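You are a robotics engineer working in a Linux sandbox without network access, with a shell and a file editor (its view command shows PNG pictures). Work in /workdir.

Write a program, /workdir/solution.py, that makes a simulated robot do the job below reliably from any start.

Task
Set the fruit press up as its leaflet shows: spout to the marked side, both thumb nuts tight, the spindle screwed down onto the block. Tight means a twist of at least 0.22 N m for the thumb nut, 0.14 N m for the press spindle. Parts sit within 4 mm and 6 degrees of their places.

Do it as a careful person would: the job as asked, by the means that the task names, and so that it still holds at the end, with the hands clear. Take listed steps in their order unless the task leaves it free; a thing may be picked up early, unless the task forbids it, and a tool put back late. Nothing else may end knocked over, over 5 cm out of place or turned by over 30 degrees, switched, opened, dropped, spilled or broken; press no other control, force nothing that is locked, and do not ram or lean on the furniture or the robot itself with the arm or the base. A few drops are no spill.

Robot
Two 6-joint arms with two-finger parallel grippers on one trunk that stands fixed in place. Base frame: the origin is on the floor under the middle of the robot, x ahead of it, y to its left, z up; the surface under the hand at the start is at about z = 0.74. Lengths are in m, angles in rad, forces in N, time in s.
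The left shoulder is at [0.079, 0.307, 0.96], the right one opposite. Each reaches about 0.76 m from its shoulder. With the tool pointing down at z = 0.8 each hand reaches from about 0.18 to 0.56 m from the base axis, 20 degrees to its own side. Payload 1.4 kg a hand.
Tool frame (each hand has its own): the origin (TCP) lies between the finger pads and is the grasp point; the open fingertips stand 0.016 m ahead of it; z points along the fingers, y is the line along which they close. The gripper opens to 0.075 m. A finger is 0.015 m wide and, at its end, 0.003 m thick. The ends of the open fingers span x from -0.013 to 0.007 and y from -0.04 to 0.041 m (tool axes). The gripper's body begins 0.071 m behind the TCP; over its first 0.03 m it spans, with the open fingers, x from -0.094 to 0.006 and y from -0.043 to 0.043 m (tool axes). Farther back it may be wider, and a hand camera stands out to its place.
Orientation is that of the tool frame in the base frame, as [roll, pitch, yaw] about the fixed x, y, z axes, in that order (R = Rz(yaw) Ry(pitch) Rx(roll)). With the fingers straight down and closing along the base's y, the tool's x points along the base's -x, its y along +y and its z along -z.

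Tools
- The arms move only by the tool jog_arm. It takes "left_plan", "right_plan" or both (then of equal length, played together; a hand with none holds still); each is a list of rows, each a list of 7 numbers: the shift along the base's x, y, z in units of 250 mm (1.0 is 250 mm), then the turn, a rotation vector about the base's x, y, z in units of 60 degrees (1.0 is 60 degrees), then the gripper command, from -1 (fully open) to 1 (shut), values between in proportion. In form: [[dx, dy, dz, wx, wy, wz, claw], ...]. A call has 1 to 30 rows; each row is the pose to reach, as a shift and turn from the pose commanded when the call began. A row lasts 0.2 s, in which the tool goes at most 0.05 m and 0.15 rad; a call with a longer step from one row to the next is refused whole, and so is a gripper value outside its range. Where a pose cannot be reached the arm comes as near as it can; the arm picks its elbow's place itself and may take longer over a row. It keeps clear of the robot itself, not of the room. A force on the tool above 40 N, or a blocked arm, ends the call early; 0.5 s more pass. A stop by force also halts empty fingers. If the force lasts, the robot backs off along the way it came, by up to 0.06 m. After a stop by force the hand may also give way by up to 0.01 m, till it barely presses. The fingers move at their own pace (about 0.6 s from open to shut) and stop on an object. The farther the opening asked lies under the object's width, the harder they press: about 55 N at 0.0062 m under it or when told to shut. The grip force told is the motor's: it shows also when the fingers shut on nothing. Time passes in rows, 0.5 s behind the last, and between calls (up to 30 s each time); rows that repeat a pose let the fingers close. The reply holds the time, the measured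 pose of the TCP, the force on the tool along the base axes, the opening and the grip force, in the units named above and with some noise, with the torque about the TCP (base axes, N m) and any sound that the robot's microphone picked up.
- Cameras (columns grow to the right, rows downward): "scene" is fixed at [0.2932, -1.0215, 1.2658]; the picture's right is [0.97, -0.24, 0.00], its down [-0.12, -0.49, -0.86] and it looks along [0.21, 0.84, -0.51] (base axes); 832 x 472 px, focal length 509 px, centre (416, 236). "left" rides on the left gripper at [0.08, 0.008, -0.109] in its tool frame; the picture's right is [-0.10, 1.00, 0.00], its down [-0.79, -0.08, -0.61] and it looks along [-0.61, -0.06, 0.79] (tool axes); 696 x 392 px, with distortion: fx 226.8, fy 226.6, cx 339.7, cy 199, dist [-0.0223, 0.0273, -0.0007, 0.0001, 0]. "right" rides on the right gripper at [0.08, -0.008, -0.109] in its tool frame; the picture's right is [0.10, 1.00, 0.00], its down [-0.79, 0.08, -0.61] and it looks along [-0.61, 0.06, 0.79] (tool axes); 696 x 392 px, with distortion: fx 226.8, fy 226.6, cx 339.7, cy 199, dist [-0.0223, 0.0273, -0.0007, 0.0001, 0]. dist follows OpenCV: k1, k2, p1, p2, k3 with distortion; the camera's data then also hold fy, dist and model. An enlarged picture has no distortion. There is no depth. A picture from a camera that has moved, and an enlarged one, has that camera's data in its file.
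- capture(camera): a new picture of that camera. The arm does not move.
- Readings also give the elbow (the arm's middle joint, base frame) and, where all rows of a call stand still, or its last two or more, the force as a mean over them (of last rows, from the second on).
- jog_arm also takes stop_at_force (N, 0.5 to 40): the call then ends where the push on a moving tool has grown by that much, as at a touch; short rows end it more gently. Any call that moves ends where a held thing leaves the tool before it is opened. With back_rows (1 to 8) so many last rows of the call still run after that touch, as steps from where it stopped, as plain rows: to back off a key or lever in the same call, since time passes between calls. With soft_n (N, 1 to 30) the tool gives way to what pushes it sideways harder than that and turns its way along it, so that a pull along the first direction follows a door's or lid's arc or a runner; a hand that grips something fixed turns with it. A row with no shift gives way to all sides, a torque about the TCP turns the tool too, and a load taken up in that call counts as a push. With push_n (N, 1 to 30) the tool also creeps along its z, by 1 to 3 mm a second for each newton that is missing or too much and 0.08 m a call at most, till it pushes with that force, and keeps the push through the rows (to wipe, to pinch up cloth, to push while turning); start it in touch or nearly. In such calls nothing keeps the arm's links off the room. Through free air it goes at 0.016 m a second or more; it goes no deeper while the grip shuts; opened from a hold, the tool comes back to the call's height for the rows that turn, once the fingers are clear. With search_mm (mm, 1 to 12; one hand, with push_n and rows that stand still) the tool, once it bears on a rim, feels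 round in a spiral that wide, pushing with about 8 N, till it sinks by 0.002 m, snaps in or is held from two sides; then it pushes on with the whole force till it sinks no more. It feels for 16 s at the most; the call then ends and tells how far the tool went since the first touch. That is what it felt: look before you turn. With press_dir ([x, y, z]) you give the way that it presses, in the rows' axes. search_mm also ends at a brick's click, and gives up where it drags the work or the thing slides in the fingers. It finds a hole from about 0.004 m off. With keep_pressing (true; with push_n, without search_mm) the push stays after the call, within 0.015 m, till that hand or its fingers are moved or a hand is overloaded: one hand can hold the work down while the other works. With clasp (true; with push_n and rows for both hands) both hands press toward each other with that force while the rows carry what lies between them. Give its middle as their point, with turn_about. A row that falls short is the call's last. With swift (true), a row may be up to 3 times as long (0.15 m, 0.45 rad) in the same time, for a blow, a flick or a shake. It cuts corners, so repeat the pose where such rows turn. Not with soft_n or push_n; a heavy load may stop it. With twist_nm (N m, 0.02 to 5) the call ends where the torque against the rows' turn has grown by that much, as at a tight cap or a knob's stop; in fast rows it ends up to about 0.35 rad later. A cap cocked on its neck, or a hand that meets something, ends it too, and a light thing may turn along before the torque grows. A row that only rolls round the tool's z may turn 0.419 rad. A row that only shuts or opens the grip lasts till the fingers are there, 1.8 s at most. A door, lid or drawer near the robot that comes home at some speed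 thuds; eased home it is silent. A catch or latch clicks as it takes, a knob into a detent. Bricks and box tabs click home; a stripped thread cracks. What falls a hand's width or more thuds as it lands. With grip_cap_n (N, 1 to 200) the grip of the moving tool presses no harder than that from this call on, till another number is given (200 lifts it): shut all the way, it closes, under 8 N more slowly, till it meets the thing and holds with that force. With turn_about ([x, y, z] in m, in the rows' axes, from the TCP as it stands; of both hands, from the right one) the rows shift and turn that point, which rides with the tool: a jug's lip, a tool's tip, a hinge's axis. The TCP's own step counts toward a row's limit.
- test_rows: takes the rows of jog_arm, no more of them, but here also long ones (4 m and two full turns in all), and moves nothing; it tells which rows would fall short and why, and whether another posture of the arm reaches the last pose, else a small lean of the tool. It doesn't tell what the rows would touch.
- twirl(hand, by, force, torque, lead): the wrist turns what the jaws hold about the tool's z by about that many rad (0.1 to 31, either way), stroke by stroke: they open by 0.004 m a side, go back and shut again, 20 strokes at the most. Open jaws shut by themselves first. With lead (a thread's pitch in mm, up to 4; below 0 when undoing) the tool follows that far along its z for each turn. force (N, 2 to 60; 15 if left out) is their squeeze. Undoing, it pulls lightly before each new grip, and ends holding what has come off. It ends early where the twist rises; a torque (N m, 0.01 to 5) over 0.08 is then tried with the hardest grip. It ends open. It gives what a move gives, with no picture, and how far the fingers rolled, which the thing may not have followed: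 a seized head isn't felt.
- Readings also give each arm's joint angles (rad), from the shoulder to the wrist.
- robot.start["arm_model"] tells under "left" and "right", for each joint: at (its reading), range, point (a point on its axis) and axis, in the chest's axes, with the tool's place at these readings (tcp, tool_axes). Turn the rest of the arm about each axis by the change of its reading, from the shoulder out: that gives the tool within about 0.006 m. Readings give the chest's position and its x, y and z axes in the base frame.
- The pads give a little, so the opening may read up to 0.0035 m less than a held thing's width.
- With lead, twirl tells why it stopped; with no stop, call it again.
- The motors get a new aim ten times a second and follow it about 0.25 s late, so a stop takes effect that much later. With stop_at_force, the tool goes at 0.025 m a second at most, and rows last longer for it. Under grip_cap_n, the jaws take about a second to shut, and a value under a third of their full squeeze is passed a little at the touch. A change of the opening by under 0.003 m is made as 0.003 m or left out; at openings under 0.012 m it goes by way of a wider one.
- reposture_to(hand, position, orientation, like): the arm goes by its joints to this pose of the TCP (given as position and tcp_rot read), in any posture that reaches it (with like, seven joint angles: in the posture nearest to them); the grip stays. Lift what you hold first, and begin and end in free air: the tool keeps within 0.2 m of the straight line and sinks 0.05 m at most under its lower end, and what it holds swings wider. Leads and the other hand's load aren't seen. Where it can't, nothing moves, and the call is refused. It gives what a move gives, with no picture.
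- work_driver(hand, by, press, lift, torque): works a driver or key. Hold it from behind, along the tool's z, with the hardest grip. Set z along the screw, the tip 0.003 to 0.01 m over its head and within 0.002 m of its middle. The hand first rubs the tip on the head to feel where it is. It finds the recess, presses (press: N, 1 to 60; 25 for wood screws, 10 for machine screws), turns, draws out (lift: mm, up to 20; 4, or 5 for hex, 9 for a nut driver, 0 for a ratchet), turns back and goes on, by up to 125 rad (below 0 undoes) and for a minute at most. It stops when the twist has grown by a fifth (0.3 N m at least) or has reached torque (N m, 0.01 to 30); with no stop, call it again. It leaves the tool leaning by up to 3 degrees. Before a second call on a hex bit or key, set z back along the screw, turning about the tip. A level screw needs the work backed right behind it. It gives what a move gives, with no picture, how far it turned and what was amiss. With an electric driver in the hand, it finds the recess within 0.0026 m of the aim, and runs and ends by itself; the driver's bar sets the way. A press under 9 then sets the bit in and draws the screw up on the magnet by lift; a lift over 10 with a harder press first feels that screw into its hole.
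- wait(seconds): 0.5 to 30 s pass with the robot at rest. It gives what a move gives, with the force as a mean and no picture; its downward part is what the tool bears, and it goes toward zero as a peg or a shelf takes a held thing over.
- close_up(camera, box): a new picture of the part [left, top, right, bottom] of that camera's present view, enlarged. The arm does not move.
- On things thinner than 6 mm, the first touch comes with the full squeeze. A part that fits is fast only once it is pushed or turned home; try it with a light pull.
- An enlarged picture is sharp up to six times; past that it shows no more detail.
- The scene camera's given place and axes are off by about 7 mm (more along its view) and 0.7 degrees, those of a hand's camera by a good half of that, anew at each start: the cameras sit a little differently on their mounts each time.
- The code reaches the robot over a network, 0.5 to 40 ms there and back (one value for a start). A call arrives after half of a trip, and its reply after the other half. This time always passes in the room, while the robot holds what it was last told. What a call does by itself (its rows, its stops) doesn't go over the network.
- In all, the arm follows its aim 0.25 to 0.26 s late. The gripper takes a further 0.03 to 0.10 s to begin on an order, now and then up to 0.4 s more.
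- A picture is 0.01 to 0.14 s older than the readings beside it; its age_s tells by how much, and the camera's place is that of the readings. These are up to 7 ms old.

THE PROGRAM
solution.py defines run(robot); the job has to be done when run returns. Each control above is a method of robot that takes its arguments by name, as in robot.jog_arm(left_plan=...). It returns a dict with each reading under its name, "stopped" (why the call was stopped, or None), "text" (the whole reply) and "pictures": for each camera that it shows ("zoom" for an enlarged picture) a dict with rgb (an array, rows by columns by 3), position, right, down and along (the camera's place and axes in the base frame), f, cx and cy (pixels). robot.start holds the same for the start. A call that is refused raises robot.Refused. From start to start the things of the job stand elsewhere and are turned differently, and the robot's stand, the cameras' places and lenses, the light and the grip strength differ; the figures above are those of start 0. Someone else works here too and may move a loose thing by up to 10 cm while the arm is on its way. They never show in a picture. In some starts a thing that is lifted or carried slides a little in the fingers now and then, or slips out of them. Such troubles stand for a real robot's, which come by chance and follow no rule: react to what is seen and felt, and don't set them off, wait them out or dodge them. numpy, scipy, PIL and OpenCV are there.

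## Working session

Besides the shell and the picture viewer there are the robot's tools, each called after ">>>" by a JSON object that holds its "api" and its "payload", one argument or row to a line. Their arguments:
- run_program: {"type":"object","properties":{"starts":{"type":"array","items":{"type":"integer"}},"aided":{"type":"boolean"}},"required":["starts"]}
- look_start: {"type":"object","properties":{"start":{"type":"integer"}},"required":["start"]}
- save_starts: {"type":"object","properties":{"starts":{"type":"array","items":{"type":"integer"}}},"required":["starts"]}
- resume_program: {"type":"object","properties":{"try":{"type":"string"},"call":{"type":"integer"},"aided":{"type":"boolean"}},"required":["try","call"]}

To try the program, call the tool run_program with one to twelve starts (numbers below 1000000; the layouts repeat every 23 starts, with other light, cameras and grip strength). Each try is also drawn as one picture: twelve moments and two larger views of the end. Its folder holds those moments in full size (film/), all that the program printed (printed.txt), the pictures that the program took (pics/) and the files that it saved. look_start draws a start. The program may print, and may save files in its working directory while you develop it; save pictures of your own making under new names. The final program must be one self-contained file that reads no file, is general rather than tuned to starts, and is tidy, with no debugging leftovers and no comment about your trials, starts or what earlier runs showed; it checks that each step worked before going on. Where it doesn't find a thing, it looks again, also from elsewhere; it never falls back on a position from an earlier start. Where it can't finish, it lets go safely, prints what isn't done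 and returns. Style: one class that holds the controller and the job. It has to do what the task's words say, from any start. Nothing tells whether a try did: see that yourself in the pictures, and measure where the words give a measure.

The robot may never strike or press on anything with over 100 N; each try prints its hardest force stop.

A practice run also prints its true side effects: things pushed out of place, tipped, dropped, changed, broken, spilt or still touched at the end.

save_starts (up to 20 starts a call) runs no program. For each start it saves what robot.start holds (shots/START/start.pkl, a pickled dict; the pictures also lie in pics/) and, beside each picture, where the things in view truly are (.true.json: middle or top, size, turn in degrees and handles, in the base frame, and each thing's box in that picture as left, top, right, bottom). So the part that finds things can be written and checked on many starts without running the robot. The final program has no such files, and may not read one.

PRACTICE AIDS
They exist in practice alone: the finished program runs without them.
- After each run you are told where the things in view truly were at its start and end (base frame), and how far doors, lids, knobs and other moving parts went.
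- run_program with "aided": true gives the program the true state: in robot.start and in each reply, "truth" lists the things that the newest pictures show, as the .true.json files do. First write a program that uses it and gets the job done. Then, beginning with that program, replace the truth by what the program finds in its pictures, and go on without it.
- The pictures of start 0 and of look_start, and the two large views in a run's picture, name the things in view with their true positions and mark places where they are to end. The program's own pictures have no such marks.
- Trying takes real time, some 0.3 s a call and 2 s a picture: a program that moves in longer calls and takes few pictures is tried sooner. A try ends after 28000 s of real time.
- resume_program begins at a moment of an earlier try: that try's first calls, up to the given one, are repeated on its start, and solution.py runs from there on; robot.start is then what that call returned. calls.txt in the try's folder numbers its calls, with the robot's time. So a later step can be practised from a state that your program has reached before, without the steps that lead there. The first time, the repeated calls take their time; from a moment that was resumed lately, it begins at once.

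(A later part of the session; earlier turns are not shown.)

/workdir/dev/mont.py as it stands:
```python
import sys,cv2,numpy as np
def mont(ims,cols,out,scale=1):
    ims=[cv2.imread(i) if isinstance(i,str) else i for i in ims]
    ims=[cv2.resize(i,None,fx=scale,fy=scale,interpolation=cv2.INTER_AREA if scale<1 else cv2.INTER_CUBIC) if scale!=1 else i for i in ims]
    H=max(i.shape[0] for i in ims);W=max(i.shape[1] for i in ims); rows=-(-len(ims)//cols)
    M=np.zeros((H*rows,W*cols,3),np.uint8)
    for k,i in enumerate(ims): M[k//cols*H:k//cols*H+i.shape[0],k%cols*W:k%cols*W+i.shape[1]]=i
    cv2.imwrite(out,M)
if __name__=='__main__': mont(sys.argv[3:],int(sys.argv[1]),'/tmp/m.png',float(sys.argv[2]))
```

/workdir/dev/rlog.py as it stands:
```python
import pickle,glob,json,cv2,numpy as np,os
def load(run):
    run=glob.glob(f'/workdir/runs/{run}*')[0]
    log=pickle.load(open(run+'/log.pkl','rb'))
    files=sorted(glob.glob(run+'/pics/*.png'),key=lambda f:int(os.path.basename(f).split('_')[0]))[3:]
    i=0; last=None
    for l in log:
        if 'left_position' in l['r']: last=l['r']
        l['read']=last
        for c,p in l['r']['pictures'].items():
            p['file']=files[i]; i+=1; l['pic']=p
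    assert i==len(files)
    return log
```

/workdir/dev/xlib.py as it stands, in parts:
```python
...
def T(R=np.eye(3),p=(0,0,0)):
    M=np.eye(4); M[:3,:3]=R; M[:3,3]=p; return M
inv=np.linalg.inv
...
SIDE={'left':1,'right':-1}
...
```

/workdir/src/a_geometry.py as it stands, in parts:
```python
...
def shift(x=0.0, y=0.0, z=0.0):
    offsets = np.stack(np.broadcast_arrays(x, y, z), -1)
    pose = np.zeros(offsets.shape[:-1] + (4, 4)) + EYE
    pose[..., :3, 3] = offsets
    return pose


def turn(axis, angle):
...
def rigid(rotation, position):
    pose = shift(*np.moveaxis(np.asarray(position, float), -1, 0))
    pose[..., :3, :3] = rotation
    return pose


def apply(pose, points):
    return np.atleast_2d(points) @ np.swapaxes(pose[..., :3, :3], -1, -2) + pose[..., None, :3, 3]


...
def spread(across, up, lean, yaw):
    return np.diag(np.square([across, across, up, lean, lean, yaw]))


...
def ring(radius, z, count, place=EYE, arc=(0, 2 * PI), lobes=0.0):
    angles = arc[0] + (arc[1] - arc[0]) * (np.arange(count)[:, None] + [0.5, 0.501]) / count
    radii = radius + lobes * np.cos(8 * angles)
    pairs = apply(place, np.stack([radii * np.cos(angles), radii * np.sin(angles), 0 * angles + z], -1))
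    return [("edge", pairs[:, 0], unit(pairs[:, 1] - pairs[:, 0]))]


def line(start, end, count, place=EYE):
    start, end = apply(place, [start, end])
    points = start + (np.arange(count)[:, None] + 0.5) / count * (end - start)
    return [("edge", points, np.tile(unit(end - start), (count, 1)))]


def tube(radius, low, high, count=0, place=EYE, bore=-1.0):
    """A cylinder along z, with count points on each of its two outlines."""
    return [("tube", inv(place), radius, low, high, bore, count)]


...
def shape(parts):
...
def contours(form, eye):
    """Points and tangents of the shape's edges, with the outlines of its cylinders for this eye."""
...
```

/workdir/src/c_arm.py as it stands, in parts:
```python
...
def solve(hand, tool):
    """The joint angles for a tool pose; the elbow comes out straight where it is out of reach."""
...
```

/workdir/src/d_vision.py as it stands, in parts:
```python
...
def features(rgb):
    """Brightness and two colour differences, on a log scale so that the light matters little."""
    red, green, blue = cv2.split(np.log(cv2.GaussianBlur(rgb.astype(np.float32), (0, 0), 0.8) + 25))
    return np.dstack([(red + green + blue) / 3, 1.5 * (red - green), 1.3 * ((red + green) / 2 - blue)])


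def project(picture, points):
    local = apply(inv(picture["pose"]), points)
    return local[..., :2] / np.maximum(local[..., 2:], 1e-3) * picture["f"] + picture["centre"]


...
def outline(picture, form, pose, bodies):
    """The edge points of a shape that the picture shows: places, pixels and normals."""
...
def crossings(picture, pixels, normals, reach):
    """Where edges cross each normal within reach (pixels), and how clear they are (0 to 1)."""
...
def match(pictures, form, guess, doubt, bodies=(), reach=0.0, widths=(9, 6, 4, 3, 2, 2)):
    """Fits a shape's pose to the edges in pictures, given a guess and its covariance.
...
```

```bash
cd /workdir; cat dev/vis.py; cat dev/e2.py dev/e3.py; cat runs/005_start0/printed.txt | tail -20; ls runs/005_start0 runs/005_start0/pics | head -60
```

```text
from xlib import *
I4=np.eye(4)
def at(M,p): return p@M[:3,:3].T+M[:3,3]
def shift(x=0,y=0,z=0): return T(p=(x,y,z))
def step(v): return T(rv(v[3:]),v[:3])
# a shape is a list of (kind, pose, numbers)
def contours(shape,eye):
    pts,tan,ids=[],[],[]
    for k,(kind,M,a,n) in enumerate(shape):
        if n==0: continue
        u=(np.arange(n)+.5)/n
        if kind=='ring':
            r,z=a[:2]; lo,hi=a[2:4] if len(a)>2 else (0,2*np.pi); w=lo+(hi-lo)*u
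            lob=a[4] if len(a)>4 else 0
            rr=r*(1+lob*np.cos(8*w)); dr=-8*r*lob*np.sin(8*w)
            p=np.c_[rr*np.cos(w),rr*np.sin(w),0*w+z]; t=np.c_[dr*np.cos(w)-rr*np.sin(w),dr*np.sin(w)+rr*np.cos(w),0*w]
        elif kind=='line':
            A,B=np.array(a[:3]),np.array(a[3:]); p=A+u[:,None]*(B-A); t=np.tile(B-A,(n,1))
        elif kind=='tube':
            r,z0,z1=a[:3]; e=(eye-M[:3,3])@M[:3,:3]; d=np.hypot(e[0],e[1])
            w=np.arctan2(e[1],e[0])+np.repeat([-1,1],n)*np.arccos(min(1,r/d))
            p=np.c_[r*np.cos(w),r*np.sin(w),np.tile(z0+(z1-z0)*u,2)]; t=np.tile([0,0,1.],(2*n,1))
        pts.append(at(M,p)); tan.append(t@M[:3,:3].T); ids.append(np.full(len(p),k))
    t=np.vstack(tan)
    return np.vstack(pts),t/np.linalg.norm(t,axis=1)[:,None],np.concatenate(ids)
def hidden(shape,eye,pts,pad=-0.0004):
    out=np.zeros(len(pts),bool)
    with np.errstate(all='ignore'):
      for kind,M,a,n in shape:
        if kind not in('box','tube'): continue
        p=(pts-M[:3,3])@M[:3,:3]; d=(eye-M[:3,3])@M[:3,:3]-p+1e-12
        if kind=='box':
            t0,t1=(np.array(a[:3])-pad-p)/d,(np.array(a[3:])+pad-p)/d
            out|=np.maximum(np.minimum(t0,t1).max(1),0)<np.minimum(np.maximum(t0,t1).min(1),1)
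        else:
            t0,t1=(a[1]-pad-p[:,2])/d[:,2],(a[2]+pad-p[:,2])/d[:,2]
            lo,hi=np.maximum(np.minimum(t0,t1),0),np.minimum(np.maximum(t0,t1),1)
            rad=lambda t: np.hypot(p[:,0]+t*d[:,0],p[:,1]+t*d[:,1])
            near=np.clip(-(p[:,:2]*d[:,:2]).sum(1)/(d[:,:2]**2).sum(1),lo,hi)
            out|=(lo<hi)&(rad(near)<a[0]+pad)&(np.maximum(rad(lo),rad(hi))>(a[3]-pad if len(a)>3 else -1))
    return out
def tube(r,z0,z1,n=0,bore=None,M=I4): return [('tube',M,(r,z0,z1)+((bore,) if bore else ()),n)]
def ring(r,z,n,M=I4,arc=(0,2*np.pi),lobes=0): return [('ring',M,(r,z,*arc,lobes),n)]
def line(a,b,n,M=I4): return [('line',M,(*a,*b),n)]
def box(lo,hi,n=None,M=I4):
    out=[('box',M,(*lo,*hi),0)]
    for k in range(3 if n else 0):
        i,j=(k+1)%3,(k+2)%3
        for u in(lo[i],hi[i]):
            for v in(lo[j],hi[j]):
                a=np.zeros(3); a[i],a[j]=u,v; b=a.copy(); m=min(.003,(hi[k]-lo[k])/5); a[k],b[k]=lo[k]+m,hi[k]-m
                out+=line(a,b,n[k],M)
    return out
def features(rgb):
    x=np.log(cv2.GaussianBlur(rgb.astype(np.float32),(0,0),0.8)+25)
    return np.dstack([x.mean(2),1.5*(x[...,0]-x[...,1]),1.3*((x[...,0]+x[...,1])/2-x[...,2])])
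def project(pic,q): return q[:,:2]/np.maximum(q[:,2:],1e-3)*pic['f']+[pic['cx']-OFF,pic['cy']-OFF]
OFF=0.5
def outline(pic,shape,M,others=()):
    # M: shape in camera
    eye=inv(M)[:3,3]; p,t,ids=contours(shape,eye); q=at(M,p); uv=project(pic,q); d=project(pic,q+t@M[:3,:3].T*1e-4)-uv
    L=np.linalg.norm(d,axis=1); nrm=np.c_[-d[:,1],d[:,0]]/(L[:,None]+1e-12); H,W=pic['F'].shape[:2]
    vis=~hidden(shape,eye,p)&(q[:,2]>.02)&(uv[:,0]>3)&(uv[:,0]<W-4)&(uv[:,1]>3)&(uv[:,1]<H-4)&(L*q[:,2]/pic['f']>.15e-4)
    for s,N in others: vis&=~hidden(s,inv(N)[:3,3],at(inv(N),q),0.001)
    return q,uv,nrm,vis,ids
def profile(pic,uv,nrm,R):
    s=np.arange(-R-1,R+2,dtype=np.float32); tan=np.c_[nrm[:,1],-nrm[:,0]]; acc=0
    for k in(-1.5,0,1.5):
        g=(uv+k*tan)[:,None]+s[None,:,None]*nrm[:,None]
        acc=acc+cv2.remap(pic['F'],g.astype(np.float32),None,cv2.INTER_LINEAR,borderMode=cv2.BORDER_REPLICATE)
    return np.linalg.norm(acc[:,2:]-acc[:,:-2],axis=2)/6
def peaks(pic,uv,nrm,R):
    g=profile(pic,uv,nrm,R); a,b,c=g[:,:-2],g[:,1:-1],g[:,2:]
    pk=(b>a)&(b>=c); pos=np.arange(-R+1,R)+np.where(pk,.5*(a-c)/np.minimum(a-2*b+c,-1e-9),0)
    return pos,np.where(pk,b*b/(b*b+.04**2),0)
def slide(pic,uv,nrm,R):
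    g=np.arange(-R,R+1,max(1,R//20)); D=np.stack(np.meshgrid(g,g),-1).reshape(-1,2); H,W=pic['F'].shape[:2]
    F=cv2.GaussianBlur(pic['F'],(0,0),max(.5,R/25)); sc=max(1,R/25)/8
    gx,gy=cv2.Sobel(F,-1,1,0)*sc,cv2.Sobel(F,-1,0,1)*sc
    S=np.dstack([(gx*gx).sum(2),(gx*gy).sum(2),(gy*gy).sum(2)])
    k=max(1,len(uv)//200); uv,nrm=uv[::k],nrm[::k]
    v=cv2.remap(S,(uv[:,None]+D[None]).astype(np.float32),None,cv2.INTER_LINEAR)
    e=v[...,0]*nrm[:,:1]**2+2*v[...,1]*nrm[:,:1]*nrm[:,1:]+v[...,2]*nrm[:,1:]**2; tot=v[...,0]+v[...,2]
    s=(e*e/(tot+1e-9)/(tot+.04**2)).mean(0); return D[s.argmax()],s.max()
def fit(pic,shape,M,R=30,sig=(.01,.1),others=(),levels=(10,6,4,3,3)):
    M0=M.copy()
    if R:
        q,uv,nrm,vis,ids=outline(pic,shape,M,others); d,_=slide(pic,uv[vis],nrm[vis],R)
        c=q[vis].mean(0); c2=c+np.r_[d,0]*c[2]/pic['f']; w=np.cross(c/np.linalg.norm(c),c2/np.linalg.norm(c2)); M=T(rv(w))@M; M0=M.copy()
    for L in levels:
        q,uv,nrm,vis,ids=outline(pic,shape,M,others); q,uv,nrm=q[vis],uv[vis],nrm[vis]
        pos,st=peaks(pic,uv,nrm,L+2); c=M[:3,3]
        g=np.c_[nrm,-(nrm*q[:,:2]).sum(1)/q[:,2]]*pic['f']/q[:,2:]; J=np.c_[g,np.cross(q-c,g)]
        x=np.zeros(6); x0=np.r_[M[:3,3]-M0[:3,3],lg(M[:3,:3]@M0[:3,:3].T)]; P=np.diag(np.repeat(1/np.square(sig),3))
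        for s in(L/2,L/3,L/4):
            r=pos-(J@x)[:,None]; w=st*np.exp(-.5*(r/s)**2); tot=w.sum(1); w=w/(tot+.15)[:,None]; W=w.sum(1)/(s*s*4); y=(w*pos).sum(1)/(s*s*4)
            x=np.linalg.solve(J.T@(J*W[:,None])+P,J.T@y-P@x0)
        M=T(rv(x[3:])@M[:3,:3],c+x[:3])
    return M,(st*np.exp(-.5*(r/1.)**2)).max(1).mean()
def draw(pic,shape,M,others=(),img=None,k=2):
    im=cv2.resize(pic['rgb'][...,::-1],None,fx=k,fy=k,interpolation=cv2.INTER_CUBIC) if img is None else img
    q,uv,nrm,vis,ids=outline(pic,shape,M,others)
    for p in (uv[vis]+.5)*k-.5: cv2.circle(im,(int(p[0]*16),int(p[1]*16)),20,(255,255,0),-1,cv2.LINE_AA,4)
    return im
def loadpic(l):
    p=dict(l['pic']); p['rgb']=cv2.imread(p['file'])[...,::-1].copy()
    if 'dist' in p:
        K=np.array([[p['f'],0,p['cx']-OFF],[0,p['fy'],p['cy']-OFF],[0,0,1]]); K2=K.copy(); K2[1,1]=p['f']; p['rgb']=cv2.undistort(p['rgb'],K,np.array(p['dist'],float),None,K2)
    p['F']=features(p['rgb']); p['hand']=l['args']['camera']; p['read']=l['read']; p['C']=campose(p)
    if p['hand']!='scene': p['C']=pose(l['read'],p['hand'])@CAM[p['hand']]
    return p
def truepose(t,origin=(0,0,0)):
    R=Rz(np.radians(t['yaw'])); c=np.array(t['centre'],float); c[2]=t['foot_top_z'][0]; return T(R,c+R@origin)
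def bundle(pics,Ms,make,par,free,rounds=4,L=4,others=lambda i:()):
    from scipy.optimize import least_squares
    for it in range(rounds):
        sh=make(par); A=np.zeros((len(free),)*2); b=np.zeros(len(free)); sc=[]
        for i,pic in enumerate(pics):
            Ms[i],s=fit(pic,sh,Ms[i],0,others=others(i),levels=(L,3)); sc.append(s); M=Ms[i]
            q,uv,nrm,vis,ids=outline(pic,sh,M,others(i)); eye=inv(M)[:3,3]
            Jp=np.array([((project(pic,at(M,contours(make({**par,k:par[k]+1e-5}),eye)[0]))-uv)*nrm).sum(1)[vis]/1e-5 for k in free]).T
            q,uv,nrm=q[vis],uv[vis],nrm[vis]; pos,st=peaks(pic,uv,nrm,L+2)
            g=np.c_[nrm,-(nrm*q[:,:2]).sum(1)/q[:,2]]*pic['f']/q[:,2:]; J=np.c_[g,np.cross(q-M[:3,3],g)]
            w=st*np.exp(-.5*(pos/(L/2))**2); w=w/(w.sum(1)+.15)[:,None]; W=w.sum(1); y=(w*pos).sum(1)
            Hi=inv(J.T@(J*W[:,None])+np.eye(6)*1); B=Jp.T@(J*W[:,None])
            A+=Jp.T@(Jp*W[:,None])-B@Hi@B.T; b+=Jp.T@y-B@Hi@J.T@y
        d=np.linalg.solve(A+np.eye(len(free))/.001**2,b)*1.3
        for k,v in zip(free,d): par[k]+=v
    print({k:round(v*1000,2) for k,v in par.items()},np.round(sc,2))
    return par
def run(robot):
    x=X(robot); rng=np.random.default_rng(2)
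    tr={t['name']:t for t in robot.start['truth']}
    try:
      for h,names in (('right',['slatted press basket','press spindle','spindle rest','thumb nut','cross beam']),('left',['pressing plate','juice pan','packing block'])):
        x.jmove(h,ik(h,T(Ry(-.3)@DOWN,(.3,.3*SIDE[h],1.03))))
        for n in names:
          F=np.array(tr[n]['centre']); k=0; rad=max(tr[n]['size'])*.5+.022
          for tries in range(20000):
            if k>=6: break
            M=viewpose(h,F,rng.uniform(.25,.36),rng.uniform(-2.5,2.5),[1.45,1.2,1.0,.8,.7,.6][k]+rng.uniform(-.1,.1)-tries*2e-5,rng.uniform(.15,.4),rng.uniform(-.3,.3))
            a=ik(h,M)
            low=lambda M: min(M[2,3],(M@CAM[h])[2,3]-.03)
            far=lambda M: np.hypot(M[0,3]-.495,M[1,3]+.15)>.27 and np.hypot((M@CAM[h])[0,3]-.495,(M@CAM[h])[1,3]+.15)>.2
            good=lambda M: low(M)>(.87 if far(M) else .97) and .2<M[0,3]<.6 and ((M@CAM[h])[0,3]>.2 or (M@CAM[h])[2,3]>1.0) and M[1,3]*SIDE[h]>-.05
            if not ok(a,.1) or not good(M): continue
            b=ik(h,x.cmd[h]); 
            if not all(good(fk(h,b+(a-b)*t)) for t in np.linspace(0.1,1,10)): continue
            k+=1
            r=x.jmove(h,a); x.call('capture',tag='full',camera=h); x.zoom(h,F,rad+.012,n)
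        x.jmove(h,ik(h,T(Rz(SIDE[h]*.8)@Ry(-.3)@DOWN,(.25,.5*SIDE[h],1.03))))
    finally: x.save()
def run(robot):
    x=X(robot); h='right'; sc=robot.start['pictures']['scene']
    def szoom(pt,rad,tag):
        q=inv(campose(sc))@[*pt,1]; u=sc['cx']+sc['f']*q[0]/q[2]; v=sc['cy']+sc['f']*q[1]/q[2]; w=sc['f']*rad/q[2]
        return x.call('close_up',tag=tag,camera='scene',box=[int(max(0,u-w*1.76)),int(max(0,v-w)),int(min(832,u+w*1.76)),int(min(472,v+w))])
    try:
        x.jmove(h,ik(h,T(Rz(-.5)@Ry(-.2)@DOWN,(.33,-.55,.95))))
        szoom((.495,-.15,.83),.13,'sframe'); szoom((.598,-.392,.75),.09,'sbeam')
        r=x.call('close_up',tag='all',camera=h,box=[0,0,696,392]); print(r['text'],r['pictures']['zoom']['f'],r['pictures']['zoom']['cx'],r['pictures']['zoom']['cy'])
        for claw in (-1,1):
          x.claw[h]=claw
          for yaw,tilt,side in ([(0,0,.5),(0,0,0),(-.8,0,0),(-1.57,0,0),(-2.3,0,0),(1,0,0),(0,.8,0),(-1.5,1.,0),(-1.57,.5,0),(0,1.3,.5),(1.0,.5,0)] if claw<0 else [(0,0,.5),(-1.57,0,0),(-1.57,.5,0),(1,0,0)]):
            M=T(Rx(side)@Rz(yaw)@Ry(-tilt)@DOWN,(.40,-.55,.88)); a=ik(h,M)
            if not ok(a): print('skip',yaw,tilt,side,a); continue
            x.jmove(h,a,4); szoom((M@[0,0,-.09,1])[:3],.15,'open' if claw<0 else 'shut')
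          x.call('close_up',tag='fingers',camera=h,box=[240,130,440,242])
        for c in (.6,.2,-.2,-.6,-1):
            x.claw[h]=c; r=x.line(h,x.cmd[h],hold=4); print(c,r['right_grip_width']); x.call('close_up',tag='fingers',camera=h,box=[240,130,440,242])
    finally: x.save()
0.99 times; it has an f, cx and cy of its own 224.8 343.3 197.2
skip 0 0 0.5 None
skip 0 0 0.5 None
0.6 0.015
0.2 0.03
-0.2 0.045
-0.6 0.06
-1 0.075
runs/005_start0:
calls.txt
film
film.png
log.pkl
pics
printed.txt
solution.py

runs/005_start0/pics:
000_left.json
000_left.png
000_right.json
000_right.png
000_scene.json
000_scene.png
002_zoom.json
002_zoom.png
003_zoom.json
003_zoom.png
004_zoom.json
004_zoom.png
007_zoom.json
007_zoom.png
009_zoom.json
009_zoom.png
012_zoom.json
012_zoom.png
014_zoom.json
014_zoom.png
017_zoom.json
017_zoom.png
019_zoom.json
019_zoom.png
022_zoom.json
022_zoom.png
024_zoom.json
024_zoom.png
027_zoom.json
027_zoom.png
029_zoom.json
029_zoom.png
030_zoom.json
030_zoom.png
033_zoom.json
033_zoom.png
035_zoom.json
035_zoom.png
038_zoom.json
038_zoom.png
039_zoom.json
039_zoom.png
041_zoom.json
041_zoom.png
043_zoom.json
043_zoom.png
046_zoom.json
046_zoom.png
048_zoom.json
048_zoom.png
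```

View /workdir/start0/pics/000_scene.png

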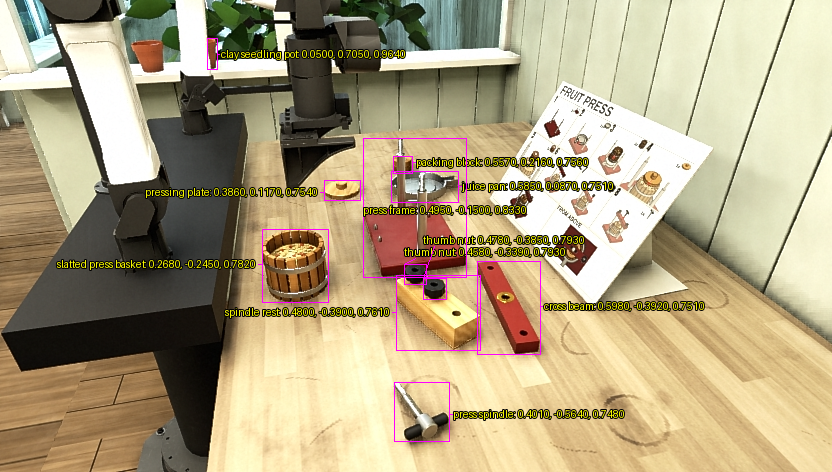

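```bash
cd /workdir; cat > dev/lib.py <<'E'
import glob,sys,os,pickle,json,time
import numpy as np
np.set_printoptions(precision=4,suppress=True,linewidth=170)
def source(upto='z'):
    return '\n\n'.join(open(f).read().rstrip('\n')+'\n' for f in sorted(glob.glob('/workdir/src/*.py')) if os.path.basename(f)[0]<=upto)
exec(compile(source(),'sol','exec'))
from rlog import load
from mont import mont
def readpose(r,h): return rigid(Rotation.from_euler('xyz',r[h+'_tcp_rot']).as_matrix(), r[h+'_position'])
CAM0={h:rigid(np.array([[-0.0974*s,-0.787,-0.6092],[0.9953,-0.077*s,-0.0597*s],[0,-0.6122,0.7907]]),(0.0801,0.0079*s,-0.109)) for h,s in SIDE.items()}
for h in CAM0: CAM0[h][:3,:3]=Rotation.from_matrix(CAM0[h][:3,:3]).as_matrix()
def loadpic(l):
    p=dict(l['pic']); p['rgb']=cv2.imread(p['file'])[...,::-1].copy()
    if 'dist' in p:
        K=np.array([[p['f'],0,p['cx']-.5],[0,p['fy'],p['cy']-.5],[0,0,1]]); K2=K.copy(); K2[1,1]=p['f']; p['rgb']=cv2.undistort(p['rgb'],K,np.array(p['dist'],float),None,K2)
    p['features']=features(p['rgb']); p['hand']=l['args']['camera']; p['read']=l['read']; p['centre']=np.array([p['cx'],p['cy']])-.5
    p['pose']=rigid(np.array([p['right'],p['down'],p['along']],float).T,p['position'])
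    if p['hand']!='scene': p['pose']=readpose(l['read'],p['hand'])@CAM0[p['hand']]
    return p
def draw(pic,items,bodies=(),k=2,crop=True,r=16):
    im=cv2.resize(np.ascontiguousarray(pic['rgb'][...,::-1]),None,fx=k,fy=k,interpolation=cv2.INTER_CUBIC); allp=[]
    for j,(form,pose) in enumerate(items):
        _,uv,_=outline(pic,form,pose,list(bodies)+[it for i,it in enumerate(items) if i!=j]); uv=(uv+.5)*k-.5; allp.append(uv)
        for p in uv: cv2.circle(im,(int(p[0]*16),int(p[1]*16)),r,[(255,255,0),(0,255,0),(255,0,255)][j%3],-1,cv2.LINE_AA,4)
    allp=np.vstack(allp)
    if crop and len(allp):
        a=np.maximum(allp.min(0)-25,0).astype(int); b=(allp.max(0)+25).astype(int); im=im[a[1]:b[1],a[0]:b[0]]
    return im
def truepose(t):
    c=np.array(t['centre'],float); Y=turn('z',np.radians(t['yaw']))
    if t['name']=='press spindle': return shift(*c)@Y@turn('x',np.radians(t['tilt']))@shift(z=-.048)
    c[2]=t['foot_top_z'][0]
    return shift(*c)@Y@shift(y=.016*(t['name']=='juice pan'))
def bundle(pics,Ms,make,par,free,rounds=4,L=4,bodies=lambda i:(),sig=1.0):
    for it in range(rounds):
        sh=make(par); A=np.zeros((len(free),)*2); b=np.zeros(len(free)); sc=[]
        shs=[make({**par,k:par[k]+1e-5}) for k in free]
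        for i,pic in enumerate(pics):
            Ms[i],_,s=match([pic],sh,Ms[i],spread(.01,.01,.1,.1),bodies(i),widths=(L,3,2)); sc.append(s); M=Ms[i]
            eye=pic['pose'][:3,3]; e=apply(inv(M),eye)[0]
            q,uv,nrm=outline(pic,sh,M,bodies(i)); allq=apply(M,contours(sh,e)[0])
            idx=[np.argmin(norm(allq-x,axis=1)) for x in q]
            Jp=np.array([((project(pic,apply(M,contours(s2,e)[0][idx]))-uv)*nrm).sum(1)/1e-5 for s2 in shs]).T
            pos,st=crossings(pic,uv,nrm,L+2)
            local=apply(inv(pic['pose']),q)
            g=(np.c_[nrm,-(nrm*local[:,:2]).sum(1)/local[:,2]]*pic['f']/local[:,2:])@pic['pose'][:3,:3].T; J=np.c_[g,np.cross(q-M[:3,3],g)]
            w=st*np.exp(-.5*(pos/sig)**2); w=w/(w.sum(1)+.15)[:,None]; W=w.sum(1); y=(w*pos).sum(1)
            Hi=inv(J.T@(J*W[:,None])+np.eye(6)*1); B=Jp.T@(J*W[:,None])
            A+=Jp.T@(Jp*W[:,None])-B@Hi@B.T; b+=Jp.T@y-B@Hi@J.T@y
        d=np.linalg.solve(A+np.eye(len(free))/.001**2,b)*1.3
        for k,v in zip(free,d): par[k]+=v
    print({k:round(float(v)*1000,2) for k,v in par.items()},np.round(sc,2))
    return par
E
cd dev; python -c "
from lib import *
s=pickle.load(open('../shots/0/start.pkl','rb'))
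for t in s['truth']: print({k:v for k,v in t.items() if k not in('box',)})
print(s.keys()); print({k:v for k,v in s['pictures']['right'].items() if k!='rgb'})
L=load('004')
print([(l['tag'],round(l['pic']['f'])) for l in L if 'pic' in l and l['tag']!='full'])
" 2>&1 | cut -c1-1500
```

```text
Traceback (most recent call last):
  File "<string>", line 4, in <module>
    for t in s['truth']: print({k:v for k,v in t.items() if k not in('box',)})
             ~^^^^^^^^^
KeyError: 'truth'
```

```bash
cd /workdir/dev; python -c "
from lib import *
s=pickle.load(open('../shots/0/start.pkl','rb'))
j=json.load(open('../shots/0/pics/000_scene.true.json'))
for t in (j if isinstance(j,list) else j['things']): print({k:v for k,v in t.items() if k not in('box',)})
print(s.keys()); print({k:v for k,v in s['pictures']['right'].items() if k!='rgb'})
L=load('004')
print([(l['tag'],round(l['pic']['f'])) for l in L if 'pic' in l and l['tag']!='full'])
" 2>&1 | cut -c1-1500
```

```text
{'name': 'juice pan', 'centre': [0.585, 0.087, 0.751], 'size': [0.132, 0.164, 0.022], 'yaw': 95.0, 'tilt': 0, 'foot_top_z': [0.74, 0.762]}
{'name': 'slatted press basket', 'centre': [0.268, -0.245, 0.782], 'size': [0.105, 0.102, 0.085], 'yaw': 64.0, 'tilt': 0, 'foot_top_z': [0.74, 0.825]}
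{'name': 'pressing plate', 'centre': [0.386, 0.117, 0.754], 'size': [0.084, 0.082, 0.028], 'yaw': 71.0, 'tilt': 0, 'foot_top_z': [0.74, 0.768]}
{'name': 'packing block', 'centre': [0.557, 0.216, 0.756], 'size': [0.048, 0.047, 0.032], 'yaw': -173.0, 'tilt': 0, 'foot_top_z': [0.74, 0.772]}
{'name': 'cross beam', 'centre': [0.598, -0.392, 0.751], 'size': [0.216, 0.036, 0.022], 'yaw': 86.0, 'tilt': 0, 'foot_top_z': [0.74, 0.762]}
{'name': 'thumb nut', 'centre': [0.458, -0.339, 0.793], 'size': [0.034, 0.034, 0.022], 'yaw': -67.0, 'tilt': 0, 'foot_top_z': [0.782, 0.804]}
{'name': 'thumb nut', 'centre': [0.478, -0.385, 0.793], 'size': [0.034, 0.034, 0.022], 'yaw': -67.0, 'tilt': 0, 'foot_top_z': [0.782, 0.804]}
{'name': 'press spindle', 'centre': [0.401, -0.564, 0.748], 'size': [0.058, 0.021, 0.096], 'yaw': 15.0, 'tilt': 85, 'foot_top_z': [0.734, 0.763]}
{'name': 'spindle rest', 'centre': [0.48, -0.39, 0.761], 'size': [0.15, 0.05, 0.042], 'yaw': -67.0, 'tilt': 0, 'foot_top_z': [0.74, 0.782]}
{'name': 'press frame', 'centre': [0.495, -0.15, 0.833], 'size': [0.224, 0.16, 0.187], 'yaw': -90.0, 'tilt': 0, 'foot_top_z': [0.74, 0.927]}
{'name': 'clay seedling pot', 'centre': [0.05, 0.705, 0.964], 'size': [0.084, 0.084, 0.078], 'yaw': 0.0, 'tilt': 0, 'foot_top_z': [0.925, 1.003]}
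dict_keys(['stopped', 'text', 'time_s', 'left_position', 'left_tcp_rot', 'left_contact_force', 'left_moment', 'left_grip_width', 'left_grasp_force', 'left_joint angles', 'left_elbow', 'right_position', 'right_tcp_rot', 'right_contact_force', 'right_moment', 'right_grip_width', 'right_grasp_force', 'right_joint angles', 'right_elbow', 'chest position', 'chest axes', 'pictures', 'arm_model'])
{'position': array([ 0.201 , -0.2849,  1.0781]), 'right': array([-0.0977,  0.9953,  0.0035]), 'down': array([0.7847, 0.0749, 0.6154]), 'along': array([ 0.6121,  0.0628, -0.7882]), 'f': 226.8, 'cx': 339.7, 'cy': 199.0, 'fy': 226.6, 'dist': array([-0.0223,  0.0273, -0.0007,  0.0001,  0.    ]), 'model': 'radial', 'age_s': 0.013}
[('slatted press basket', 721), ('slatted press basket', 687), ('slatted press basket', 715), ('slatted press basket', 620), ('slatted press basket', 647), ('slatted press basket', 554), ('press spindle', 637), ('press spindle', 575), ('press spindle', 666), ('press spindle', 739), ('press spindle', 587), ('press spindle', 651), ('spindle rest', 427), ('spindle rest', 624), ('spindle rest', 529), ('spindle rest', 564), ('spindle rest', 571), ('spindle rest', 579), ('thumb nut', 1315), ('thumb nut', 1311), ('thumb nut', 1315), ('thumb nut', 1170), ('thumb nut', 1047), ('thumb nut', 1239), ('cross beam', 339), ('pressing plate', 758), ('pressing plate', 758), ('pressing plate', 799), ('pressing plate', 721), ('pressing plate', 721), ('pressing plate', 764), ('juice pan', 402), ('juice pan', 560), ('juice pan', 478), ('juice pan', 473), ('juice pan', 546), ('juice pan', 512), ('packing block', 837), ('packing block', 925), ('packing block', 1010), ('packing block', 1059), ('packing block', 1098), ('packing block', 977)]
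```

```bash
cd /workdir/dev; cat > shapes1.py <<'E'
from lib import *
PAR={}; MAKE={}
PAR['basket']=dict(ro=.0502,ri=.0436,h=.085,fz=.0626,fr=.0423,hr=.0518,z1=.0095,z2=.0206,z3=.0574,z4=.0681,rb=.0484)
def basket(p):
    s=tube(p['ro'],0,p['h'],0,bore=p['ri'])+tube(p['ri'],0,p['fz'])+ring(p['ro'],p['h'],72)+ring(p['ri'],p['h'],72)+ring(p['rb'],0,40)
    for a,b in(('z1','z2'),('z3','z4')): s+=tube(p['hr'],p[a],p[b],3,bore=p['ro'])+ring(p['hr'],p[a],50)+ring(p['hr'],p[b],50)
    return shape(s)
PAR['pan']=dict(ro=.066,ri=.063,h=.021,fz=.003,d0=.042,d1=.038,dz=.0075,w=.0135,wi=.011,L=.098,sz=.02,s0=.006)
def pan(p):
    arc=(-PI/2+.22,1.5*PI-.22)
    s=tube(p['ro'],0,p['h'],4,bore=p['ri'])+tube(p['ro'],0,p['fz'])+ring(p['ro'],p['h'],70,arc=arc)+ring(p['ri'],p['h'],70,arc=arc)+ring(p['ro'],0,60,arc=arc)+ring(p['ri'],p['fz'],40,arc=arc)+ring(p['d0'],p['fz'],40)+ring(p['d1'],p['dz'],50)+tube(p['d1'],0,p['dz'])
    for k in(-1,1):
        for w in('w','wi'): s+=line((k*p[w],-.068,p['sz']),(k*p[w],-p['L']+.001,p['sz']),10)
        s+=line((k*p['w'],-.068,p['s0']),(k*p['w'],-p['L']+.001,p['s0']),8)+line((k*p['w'],-p['L'],p['s0']),(k*p['w'],-p['L'],p['sz']),5)+box((min(k*p['w'],k*p['wi']),-p['L'],p['s0']),(max(k*p['w'],k*p['wi']),-.065,p['sz']))
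    return shape(s+box((-p['w'],-p['L'],p['s0']),(p['w'],-.065,p['s0']+.002)))
PAR['plate']=dict(r=.042,h=.012,c=.0013,kr=.0125,kh=.028,r0=.0415)
def plate(p): return shape(tube(p['r'],0,p['h']-p['c'],3)+tube(p['r']-p['c'],0,p['h'])+ring(p['r']-p['c']/2,p['h']-p['c']/2,70)+ring(p['r0'],0,60)+tube(p['kr'],p['h'],p['kh']-p['c'],5)+ring(p['kr'],p['h'],20)+ring(p['kr']-p['c']/2,p['kh']-p['c']/2,20))
PAR['block']=dict(r=.024,h=.031,rt=.0235,r0=.0235,pr=.011,ph=.032,g=.016)
def block(p): return shape(tube(p['r'],0.001,p['h']-.001,12)+ring(p['rt'],p['h'],50)+ring(p['r0'],0,50)+ring(p['pr'],p['ph'],40)+ring(p['r'],p['g'],30))
PAR['beam']=dict(a=.108,b=.018,h=.02,px=.088,hr=.006,fr=.013,fz=.022,br=.007)
def beam(p): return shape(box((-p['a'],-p['b'],0),(p['a'],p['b'],p['h']),(40,10,5))+ring(p['hr'],p['h'],20,shift(p['px']))+ring(p['hr'],p['h'],20,shift(-p['px']))+ring(p['fr'],p['fz'],30)+ring(p['br'],p['fz'],20))
PAR['nut']=dict(r=.01635,lob=.00065,h=.022,z0=.008,cr=.01,hr=.0054)
def nut(p): return shape(tube(p['r']-.0007,p['z0'],p['h'])+tube(p['cr'],0,p['z0'],3)+ring(p['r'],p['h'],72,lobes=p['lob'])+ring(p['r'],p['z0'],72,lobes=p['lob'])+ring(p['cr'],0,30)+ring(p['hr'],p['h'],24))
PAR['rest']=dict(a=.075,b=.025,h=.041,hx=.047,hr=.0065)
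def rest(p): return shape(box((-p['a'],-p['b'],0),(p['a'],p['b'],p['h']),(40,14,12))+ring(p['hr'],p['h'],20,shift(p['hx'])))
PAR['spindle']=dict(pr=.0047,pl=.029,tr=.0058,z0=.075,hr=.0108,z1=.096,bz=.087,br=.0065,bl=.029)
def spindle(p):
    B=shift(z=p['bz'])@turn('y',PI/2)
    return shape(tube(p['pr'],0,p['pl'],12)+ring(p['pr'],0,12)+tube(p['tr'],p['pl'],p['z0'],20)+tube(p['hr'],p['z0'],p['z1'],8)+ring(p['hr'],p['z0'],24)+ring(p['hr'],p['z1'],24)+tube(p['br'],-p['bl'],p['bl'],30,B)+ring(p['br'],p['bl'],16,B)+ring(p['br'],-p['bl'],16,B))
NAMES={'slatted press basket':'basket','juice pan':'pan','pressing plate':'plate','packing block':'block','cross beam':'beam','thumb nut':'nut','spindle rest':'rest','press spindle':'spindle','press frame':'frame'}
E
cat > t1.py <<'E'
from shapes1 import *
tr={}
for t in json.load(open('../shots/0/pics/000_scene.true.json')): tr.setdefault(t['name'],t); tr[t['name']]=t
L=load('004')
for n in sys.argv[1:]:
    full=[k for k,v in NAMES.items() if v==n][0]
    pics=[loadpic(l) for l in L if l['tag']==full and 'pic' in l]; make=globals()[n]; par=PAR[n]; Ms=[]
    for p in pics:
        t=time.time(); M,c,s=match([p],make(par),truepose(tr[full]),spread(.01,.01,.04,.06 if n!='nut' else .3),reach=.025); Ms.append(M); print(n,round(s,2),gap(truepose(tr[full]),M),np.sqrt(np.diag(c))*1000,round(time.time()-t,3))
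    fixed={'basket':['h'],'pan':['ro'],'plate':['r'],'block':['r'],'beam':['a'],'nut':['h'],'rest':['a'],'spindle':['z1']}[n]
    par=bundle(pics,Ms,make,par,[k for k in par if k not in fixed],rounds=6,L=3)
    ims=[draw(p,[(make(par),M)],k=2) for p,M in zip(pics,Ms)]
    ims=[cv2.resize(i,None,fx=min(480/i.shape[1],420/i.shape[0]),fy=min(480/i.shape[1],420/i.shape[0]),interpolation=cv2.INTER_AREA) for i in ims]
    mont(ims,3,f'/tmp/{n}.png')
E
python t1.py basket pan plate block nut spindle rest
```

```text
Traceback (most recent call last):
  File "/workdir/dev/t1.py", line 3, in <module>
    for t in json.load(open('../shots/0/pics/000_scene.true.json')): tr.setdefault(t['name'],t); tr[t['name']]=t
                                                                                   ~^^^^^^^^
TypeError: string indices must be integers, not 'str'
```

```bash
cd /workdir/dev; sed -i "s/000_scene.true.json')):/000_scene.true.json'))['things']:/" t1.py; python t1.py basket pan plate block nut spindle rest
```

```text
basket 0.7 [ 0.0017 -0.0071  0.0074 -0.0203 -0.0023 -0.    ] [ 0.447   0.2585  0.4012  3.7267  6.2277 59.9682] 0.067
basket 0.7 [ 0.0092 -0.0008  0.0068  0.001  -0.0406  0.0001] [ 0.2336  0.2812  0.3971  4.6774  3.1664 59.89  ] 0.041
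basket 0.68 [ 0.0047  0.0013  0.0076  0.0087 -0.012   0.    ] [ 0.2355  0.3157  0.3592  2.957   3.3688 59.9848] 0.04
basket 0.66 [ 0.007  -0.0042  0.0079 -0.003  -0.0287  0.    ] [ 0.2987  0.2518  0.3082  3.5373  2.7189 59.9441] 0.038
basket 0.67 [ 0.0021 -0.      0.0052  0.0107 -0.0132  0.    ] [ 0.2186  0.3643  0.2693  2.7349  2.9867 59.9796] 0.037
basket 0.64 [ 0.002  -0.0005  0.0044  0.0111 -0.0171  0.    ] [ 0.215   0.3489  0.2137  2.5898  2.8607 59.9733] 0.036
{'ro': 51.0, 'ri': 44.39, 'h': 85.0, 'fz': 62.6, 'fr': 42.3, 'hr': 52.48, 'z1': 10.07, 'z2': 21.43, 'z3': 58.29, 'z4': 67.54, 'rb': 48.4} [0.72 0.71 0.73 0.71 0.79 0.75]
pan 0.64 [ 0.0033 -0.0037  0.0004 -0.0222 -0.0176 -0.0029] [ 0.1336  0.1165  0.3782 14.0599 16.2034  3.6487] 0.045
pan 0.54 [ 0.0074 -0.0116  0.0024 -0.0295 -0.0398 -0.0003] [0.3279 0.3854 0.6314 5.9026 5.9946 5.4496] 0.038
pan 0.54 [ 0.0061 -0.0108  0.0036 -0.0179 -0.0135 -0.0187] [0.4466 0.2945 0.4549 4.608  4.5413 4.6571] 0.04
pan 0.53 [ 0.0055 -0.0089  0.0035 -0.0129 -0.0154 -0.011 ] [0.3041 0.5084 0.4757 4.3346 4.4329 6.3603] 0.039
pan 0.53 [ 0.0086 -0.0075  0.0072 -0.0148 -0.0228  0.0093] [0.633  0.3669 0.4211 3.6523 3.6572 6.6003] 0.037
pan 0.55 [ 0.0078 -0.0054  0.0065 -0.0014 -0.0276  0.0279] [0.4479 0.5979 0.398  3.2745 3.398  8.1198] 0.038
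{'ro': 66.0, 'ri': 63.04, 'h': 22.41, 'fz': 4.36, 'd0': 42.58, 'd1': 40.08, 'dz': 10.13, 'w': 13.1, 'wi': 9.87, 'L': 96.49, 'sz': 20.84, 's0': 6.67} [0.85 0.7  0.69 0.68 0.71 0.71]
plate 0.67 [-0.0017 -0.0127  0.0044  0.0113 -0.0148 -0.    ] [ 0.199   0.2871  0.8633 13.6562 14.7921 59.9804] 0.031
plate 0.64 [ 0.0031 -0.0065  0.0003  0.0067  0.0007  0.    ] [ 0.2287  0.3245  0.8619 11.8995 13.0758 59.9986] 0.032
plate 0.56 [ 0.002  -0.0098  0.0014 -0.0231  0.0083  0.0001] [ 0.3278  0.6533  0.9901 10.3923 10.4731 59.9439] 0.032
plate 0.54 [ 0.0033 -0.0089  0.0052 -0.0286 -0.0181  0.    ] [ 0.6166  0.708   0.8312  7.9987  7.9723 59.9218] 0.031
plate 0.52 [ 0.0033 -0.011   0.0093 -0.0291 -0.0258  0.0001] [ 0.77    0.7327  0.7412  6.8891  6.8932 59.8964] 0.032
plate 0.54 [ 0.0044 -0.0048  0.0048 -0.0201 -0.0234  0.0001] [ 0.3983  0.9809  0.7603  6.7327  6.8982 59.9301] 0.031
{'r': 42.0, 'h': 11.92, 'c': -0.28, 'kr': 12.54, 'kh': 26.95, 'r0': 41.16} [0.77 0.71 0.75 0.69 0.7  0.7 ]
block 0.77 [ 0.0018  0.0019 -0.0017 -0.0187  0.0192  0.0002] [ 0.8315  0.6066  0.876  20.5157 27.6539 59.9766] 0.029
block 0.68 [ 0.0024 -0.0082 -0.0011  0.0155 -0.0345  0.    ] [ 0.1882  0.3579  0.7526  7.7384  7.2457 59.908 ] 0.031
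block 0.74 [ 0.0076 -0.0042  0.002  -0.0063 -0.0366  0.    ] [ 0.3929  0.2489  0.7187  7.3723  6.9802 59.91  ] 0.03
block 0.75 [ 0.01   -0.0031  0.0033 -0.0062 -0.0439  0.    ] [ 0.5954  0.3333  0.6519  7.5694  6.756  59.8718] 0.031
block 0.79 [ 0.0068 -0.0078  0.001  -0.0142 -0.0284  0.    ] [ 0.6532  0.4855  0.5354  6.3007  6.209  59.9342] 0.031
block 0.79 [ 0.0105 -0.0028  0.0044 -0.0048 -0.0464 -0.    ] [ 0.6762  0.3141  0.5041  7.1643  6.3154 59.8586] 0.03
{'r': 24.0, 'h': 30.79, 'rt': 24.06, 'r0': 24.01, 'pr': 11.02, 'ph': 31.85, 'g': 15.92} [0.85 0.86 0.87 0.86 0.88 0.88]
nut 0.76 [ 0.0024  0.0056  0.0151  0.0016 -0.0086  0.0194] [ 0.2163  0.1971  1.1292 11.0155 11.4006 14.5615] 0.033
nut 0.83 [ 0.0021 -0.0059  0.0126 -0.0155 -0.0173  0.0192] [ 0.2416  0.5007  1.0403 11.3255 11.3534 15.677 ] 0.032
nut 0.78 [ 0.0027 -0.0015  0.0122 -0.0194 -0.0134  0.0206] [ 0.2255  0.7529  1.0376 10.6258 11.4237 16.8944] 0.032
nut 0.72 [ 0.0037 -0.0046  0.0087  0.0157 -0.0356  0.0189] [ 0.501   0.7423  0.9127  9.3104  9.8491 18.381 ] 0.032
nut 0.72 [ 0.0026 -0.0054  0.0106 -0.0091 -0.0403  0.0177] [ 0.7952  0.405   0.7519  9.0829  8.3189 19.0961] 0.032
nut 0.66 [ 0.0011 -0.0052  0.0084 -0.003  -0.0019  0.0342] [ 0.9105  0.7557  0.761   8.6885  7.9585 23.0014] 0.034
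{'r': 18.12, 'lob': 0.74, 'h': 22.0, 'z0': 8.15, 'cr': 12.0, 'hr': 5.7} [0.73 0.83 0.81 0.86 0.85 0.85]
spindle 0.58 [-0.0069 -0.0109 -0.0072 -0.0303 -0.0081 -0.0005] [ 0.2016  0.2488  1.4664 21.5089 33.9169  5.9253] 0.034
spindle 0.58 [ 0.003  -0.0112  0.0054  0.0188  0.0417 -0.0105] [ 0.2903  0.5495  2.3716 20.7748 17.1996  4.0092] 0.036
spindle 0.6 [ 0.0064 -0.0056 -0.0023 -0.0365  0.0319  0.0088] [ 0.7482  0.2108  1.1893  9.6718 15.171   5.6223] 0.036
spindle 0.61 [ 0.0023 -0.0121  0.0077 -0.0139 -0.0037  0.013 ] [ 1.2337  1.7387  2.1207 11.3698 10.1625  5.2355] 0.035
spindle 0.59 [ 0.0009 -0.0102  0.0053 -0.0464 -0.0034  0.0047] [ 0.6655  1.5065  2.1465 13.5967 11.0742  4.4464] 0.035
spindle 0.67 [ 0.0072 -0.0123  0.0027 -0.0771  0.0074 -0.0251] [ 1.4996  0.9388  1.6449 11.6536  9.7542  8.7532] 0.036
{'pr': 4.61, 'pl': 29.0, 'tr': 5.74, 'z0': 75.17, 'hr': 11.33, 'z1': 96.0, 'bz': 87.29, 'br': 6.84, 'bl': 28.81} [0.65 0.6  0.7  0.67 0.6  0.7 ]
rest 0.72 [-0.0034 -0.0068  0.0031 -0.0167 -0.0102  0.0204] [ 1.0995  0.6258  0.6047 23.2874 29.2237  2.8406] 0.033
rest 0.69 [ 0.0036  0.001   0.006  -0.016  -0.0153  0.0199] [0.2353 0.5237 0.8295 5.8364 6.0759 2.9428] 0.036
rest 0.68 [ 0.0043  0.0017  0.0056 -0.0141 -0.0182  0.0181] [0.2522 0.4442 0.6973 5.6224 5.8524 3.0591] 0.036
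rest 0.69 [ 0.0033 -0.0026  0.0072 -0.0187 -0.0218  0.0129] [0.381  0.4852 0.5983 4.9958 5.7238 4.0991] 0.035
rest 0.62 [ 0.0032 -0.0048  0.0077  0.01   -0.0202  0.0606] [0.5653 0.4139 0.4261 5.1655 5.77   6.684 ] 0.035
rest 0.62 [ 0.005  -0.0036  0.0068  0.0307 -0.0224  0.0654] [0.5924 0.4626 0.4189 5.5808 6.474  8.0038] 0.035
{'a': 75.0, 'b': 25.02, 'h': 41.56, 'hx': 49.89, 'hr': 6.6} [0.83 0.77 0.76 0.78 0.76 0.61]
```

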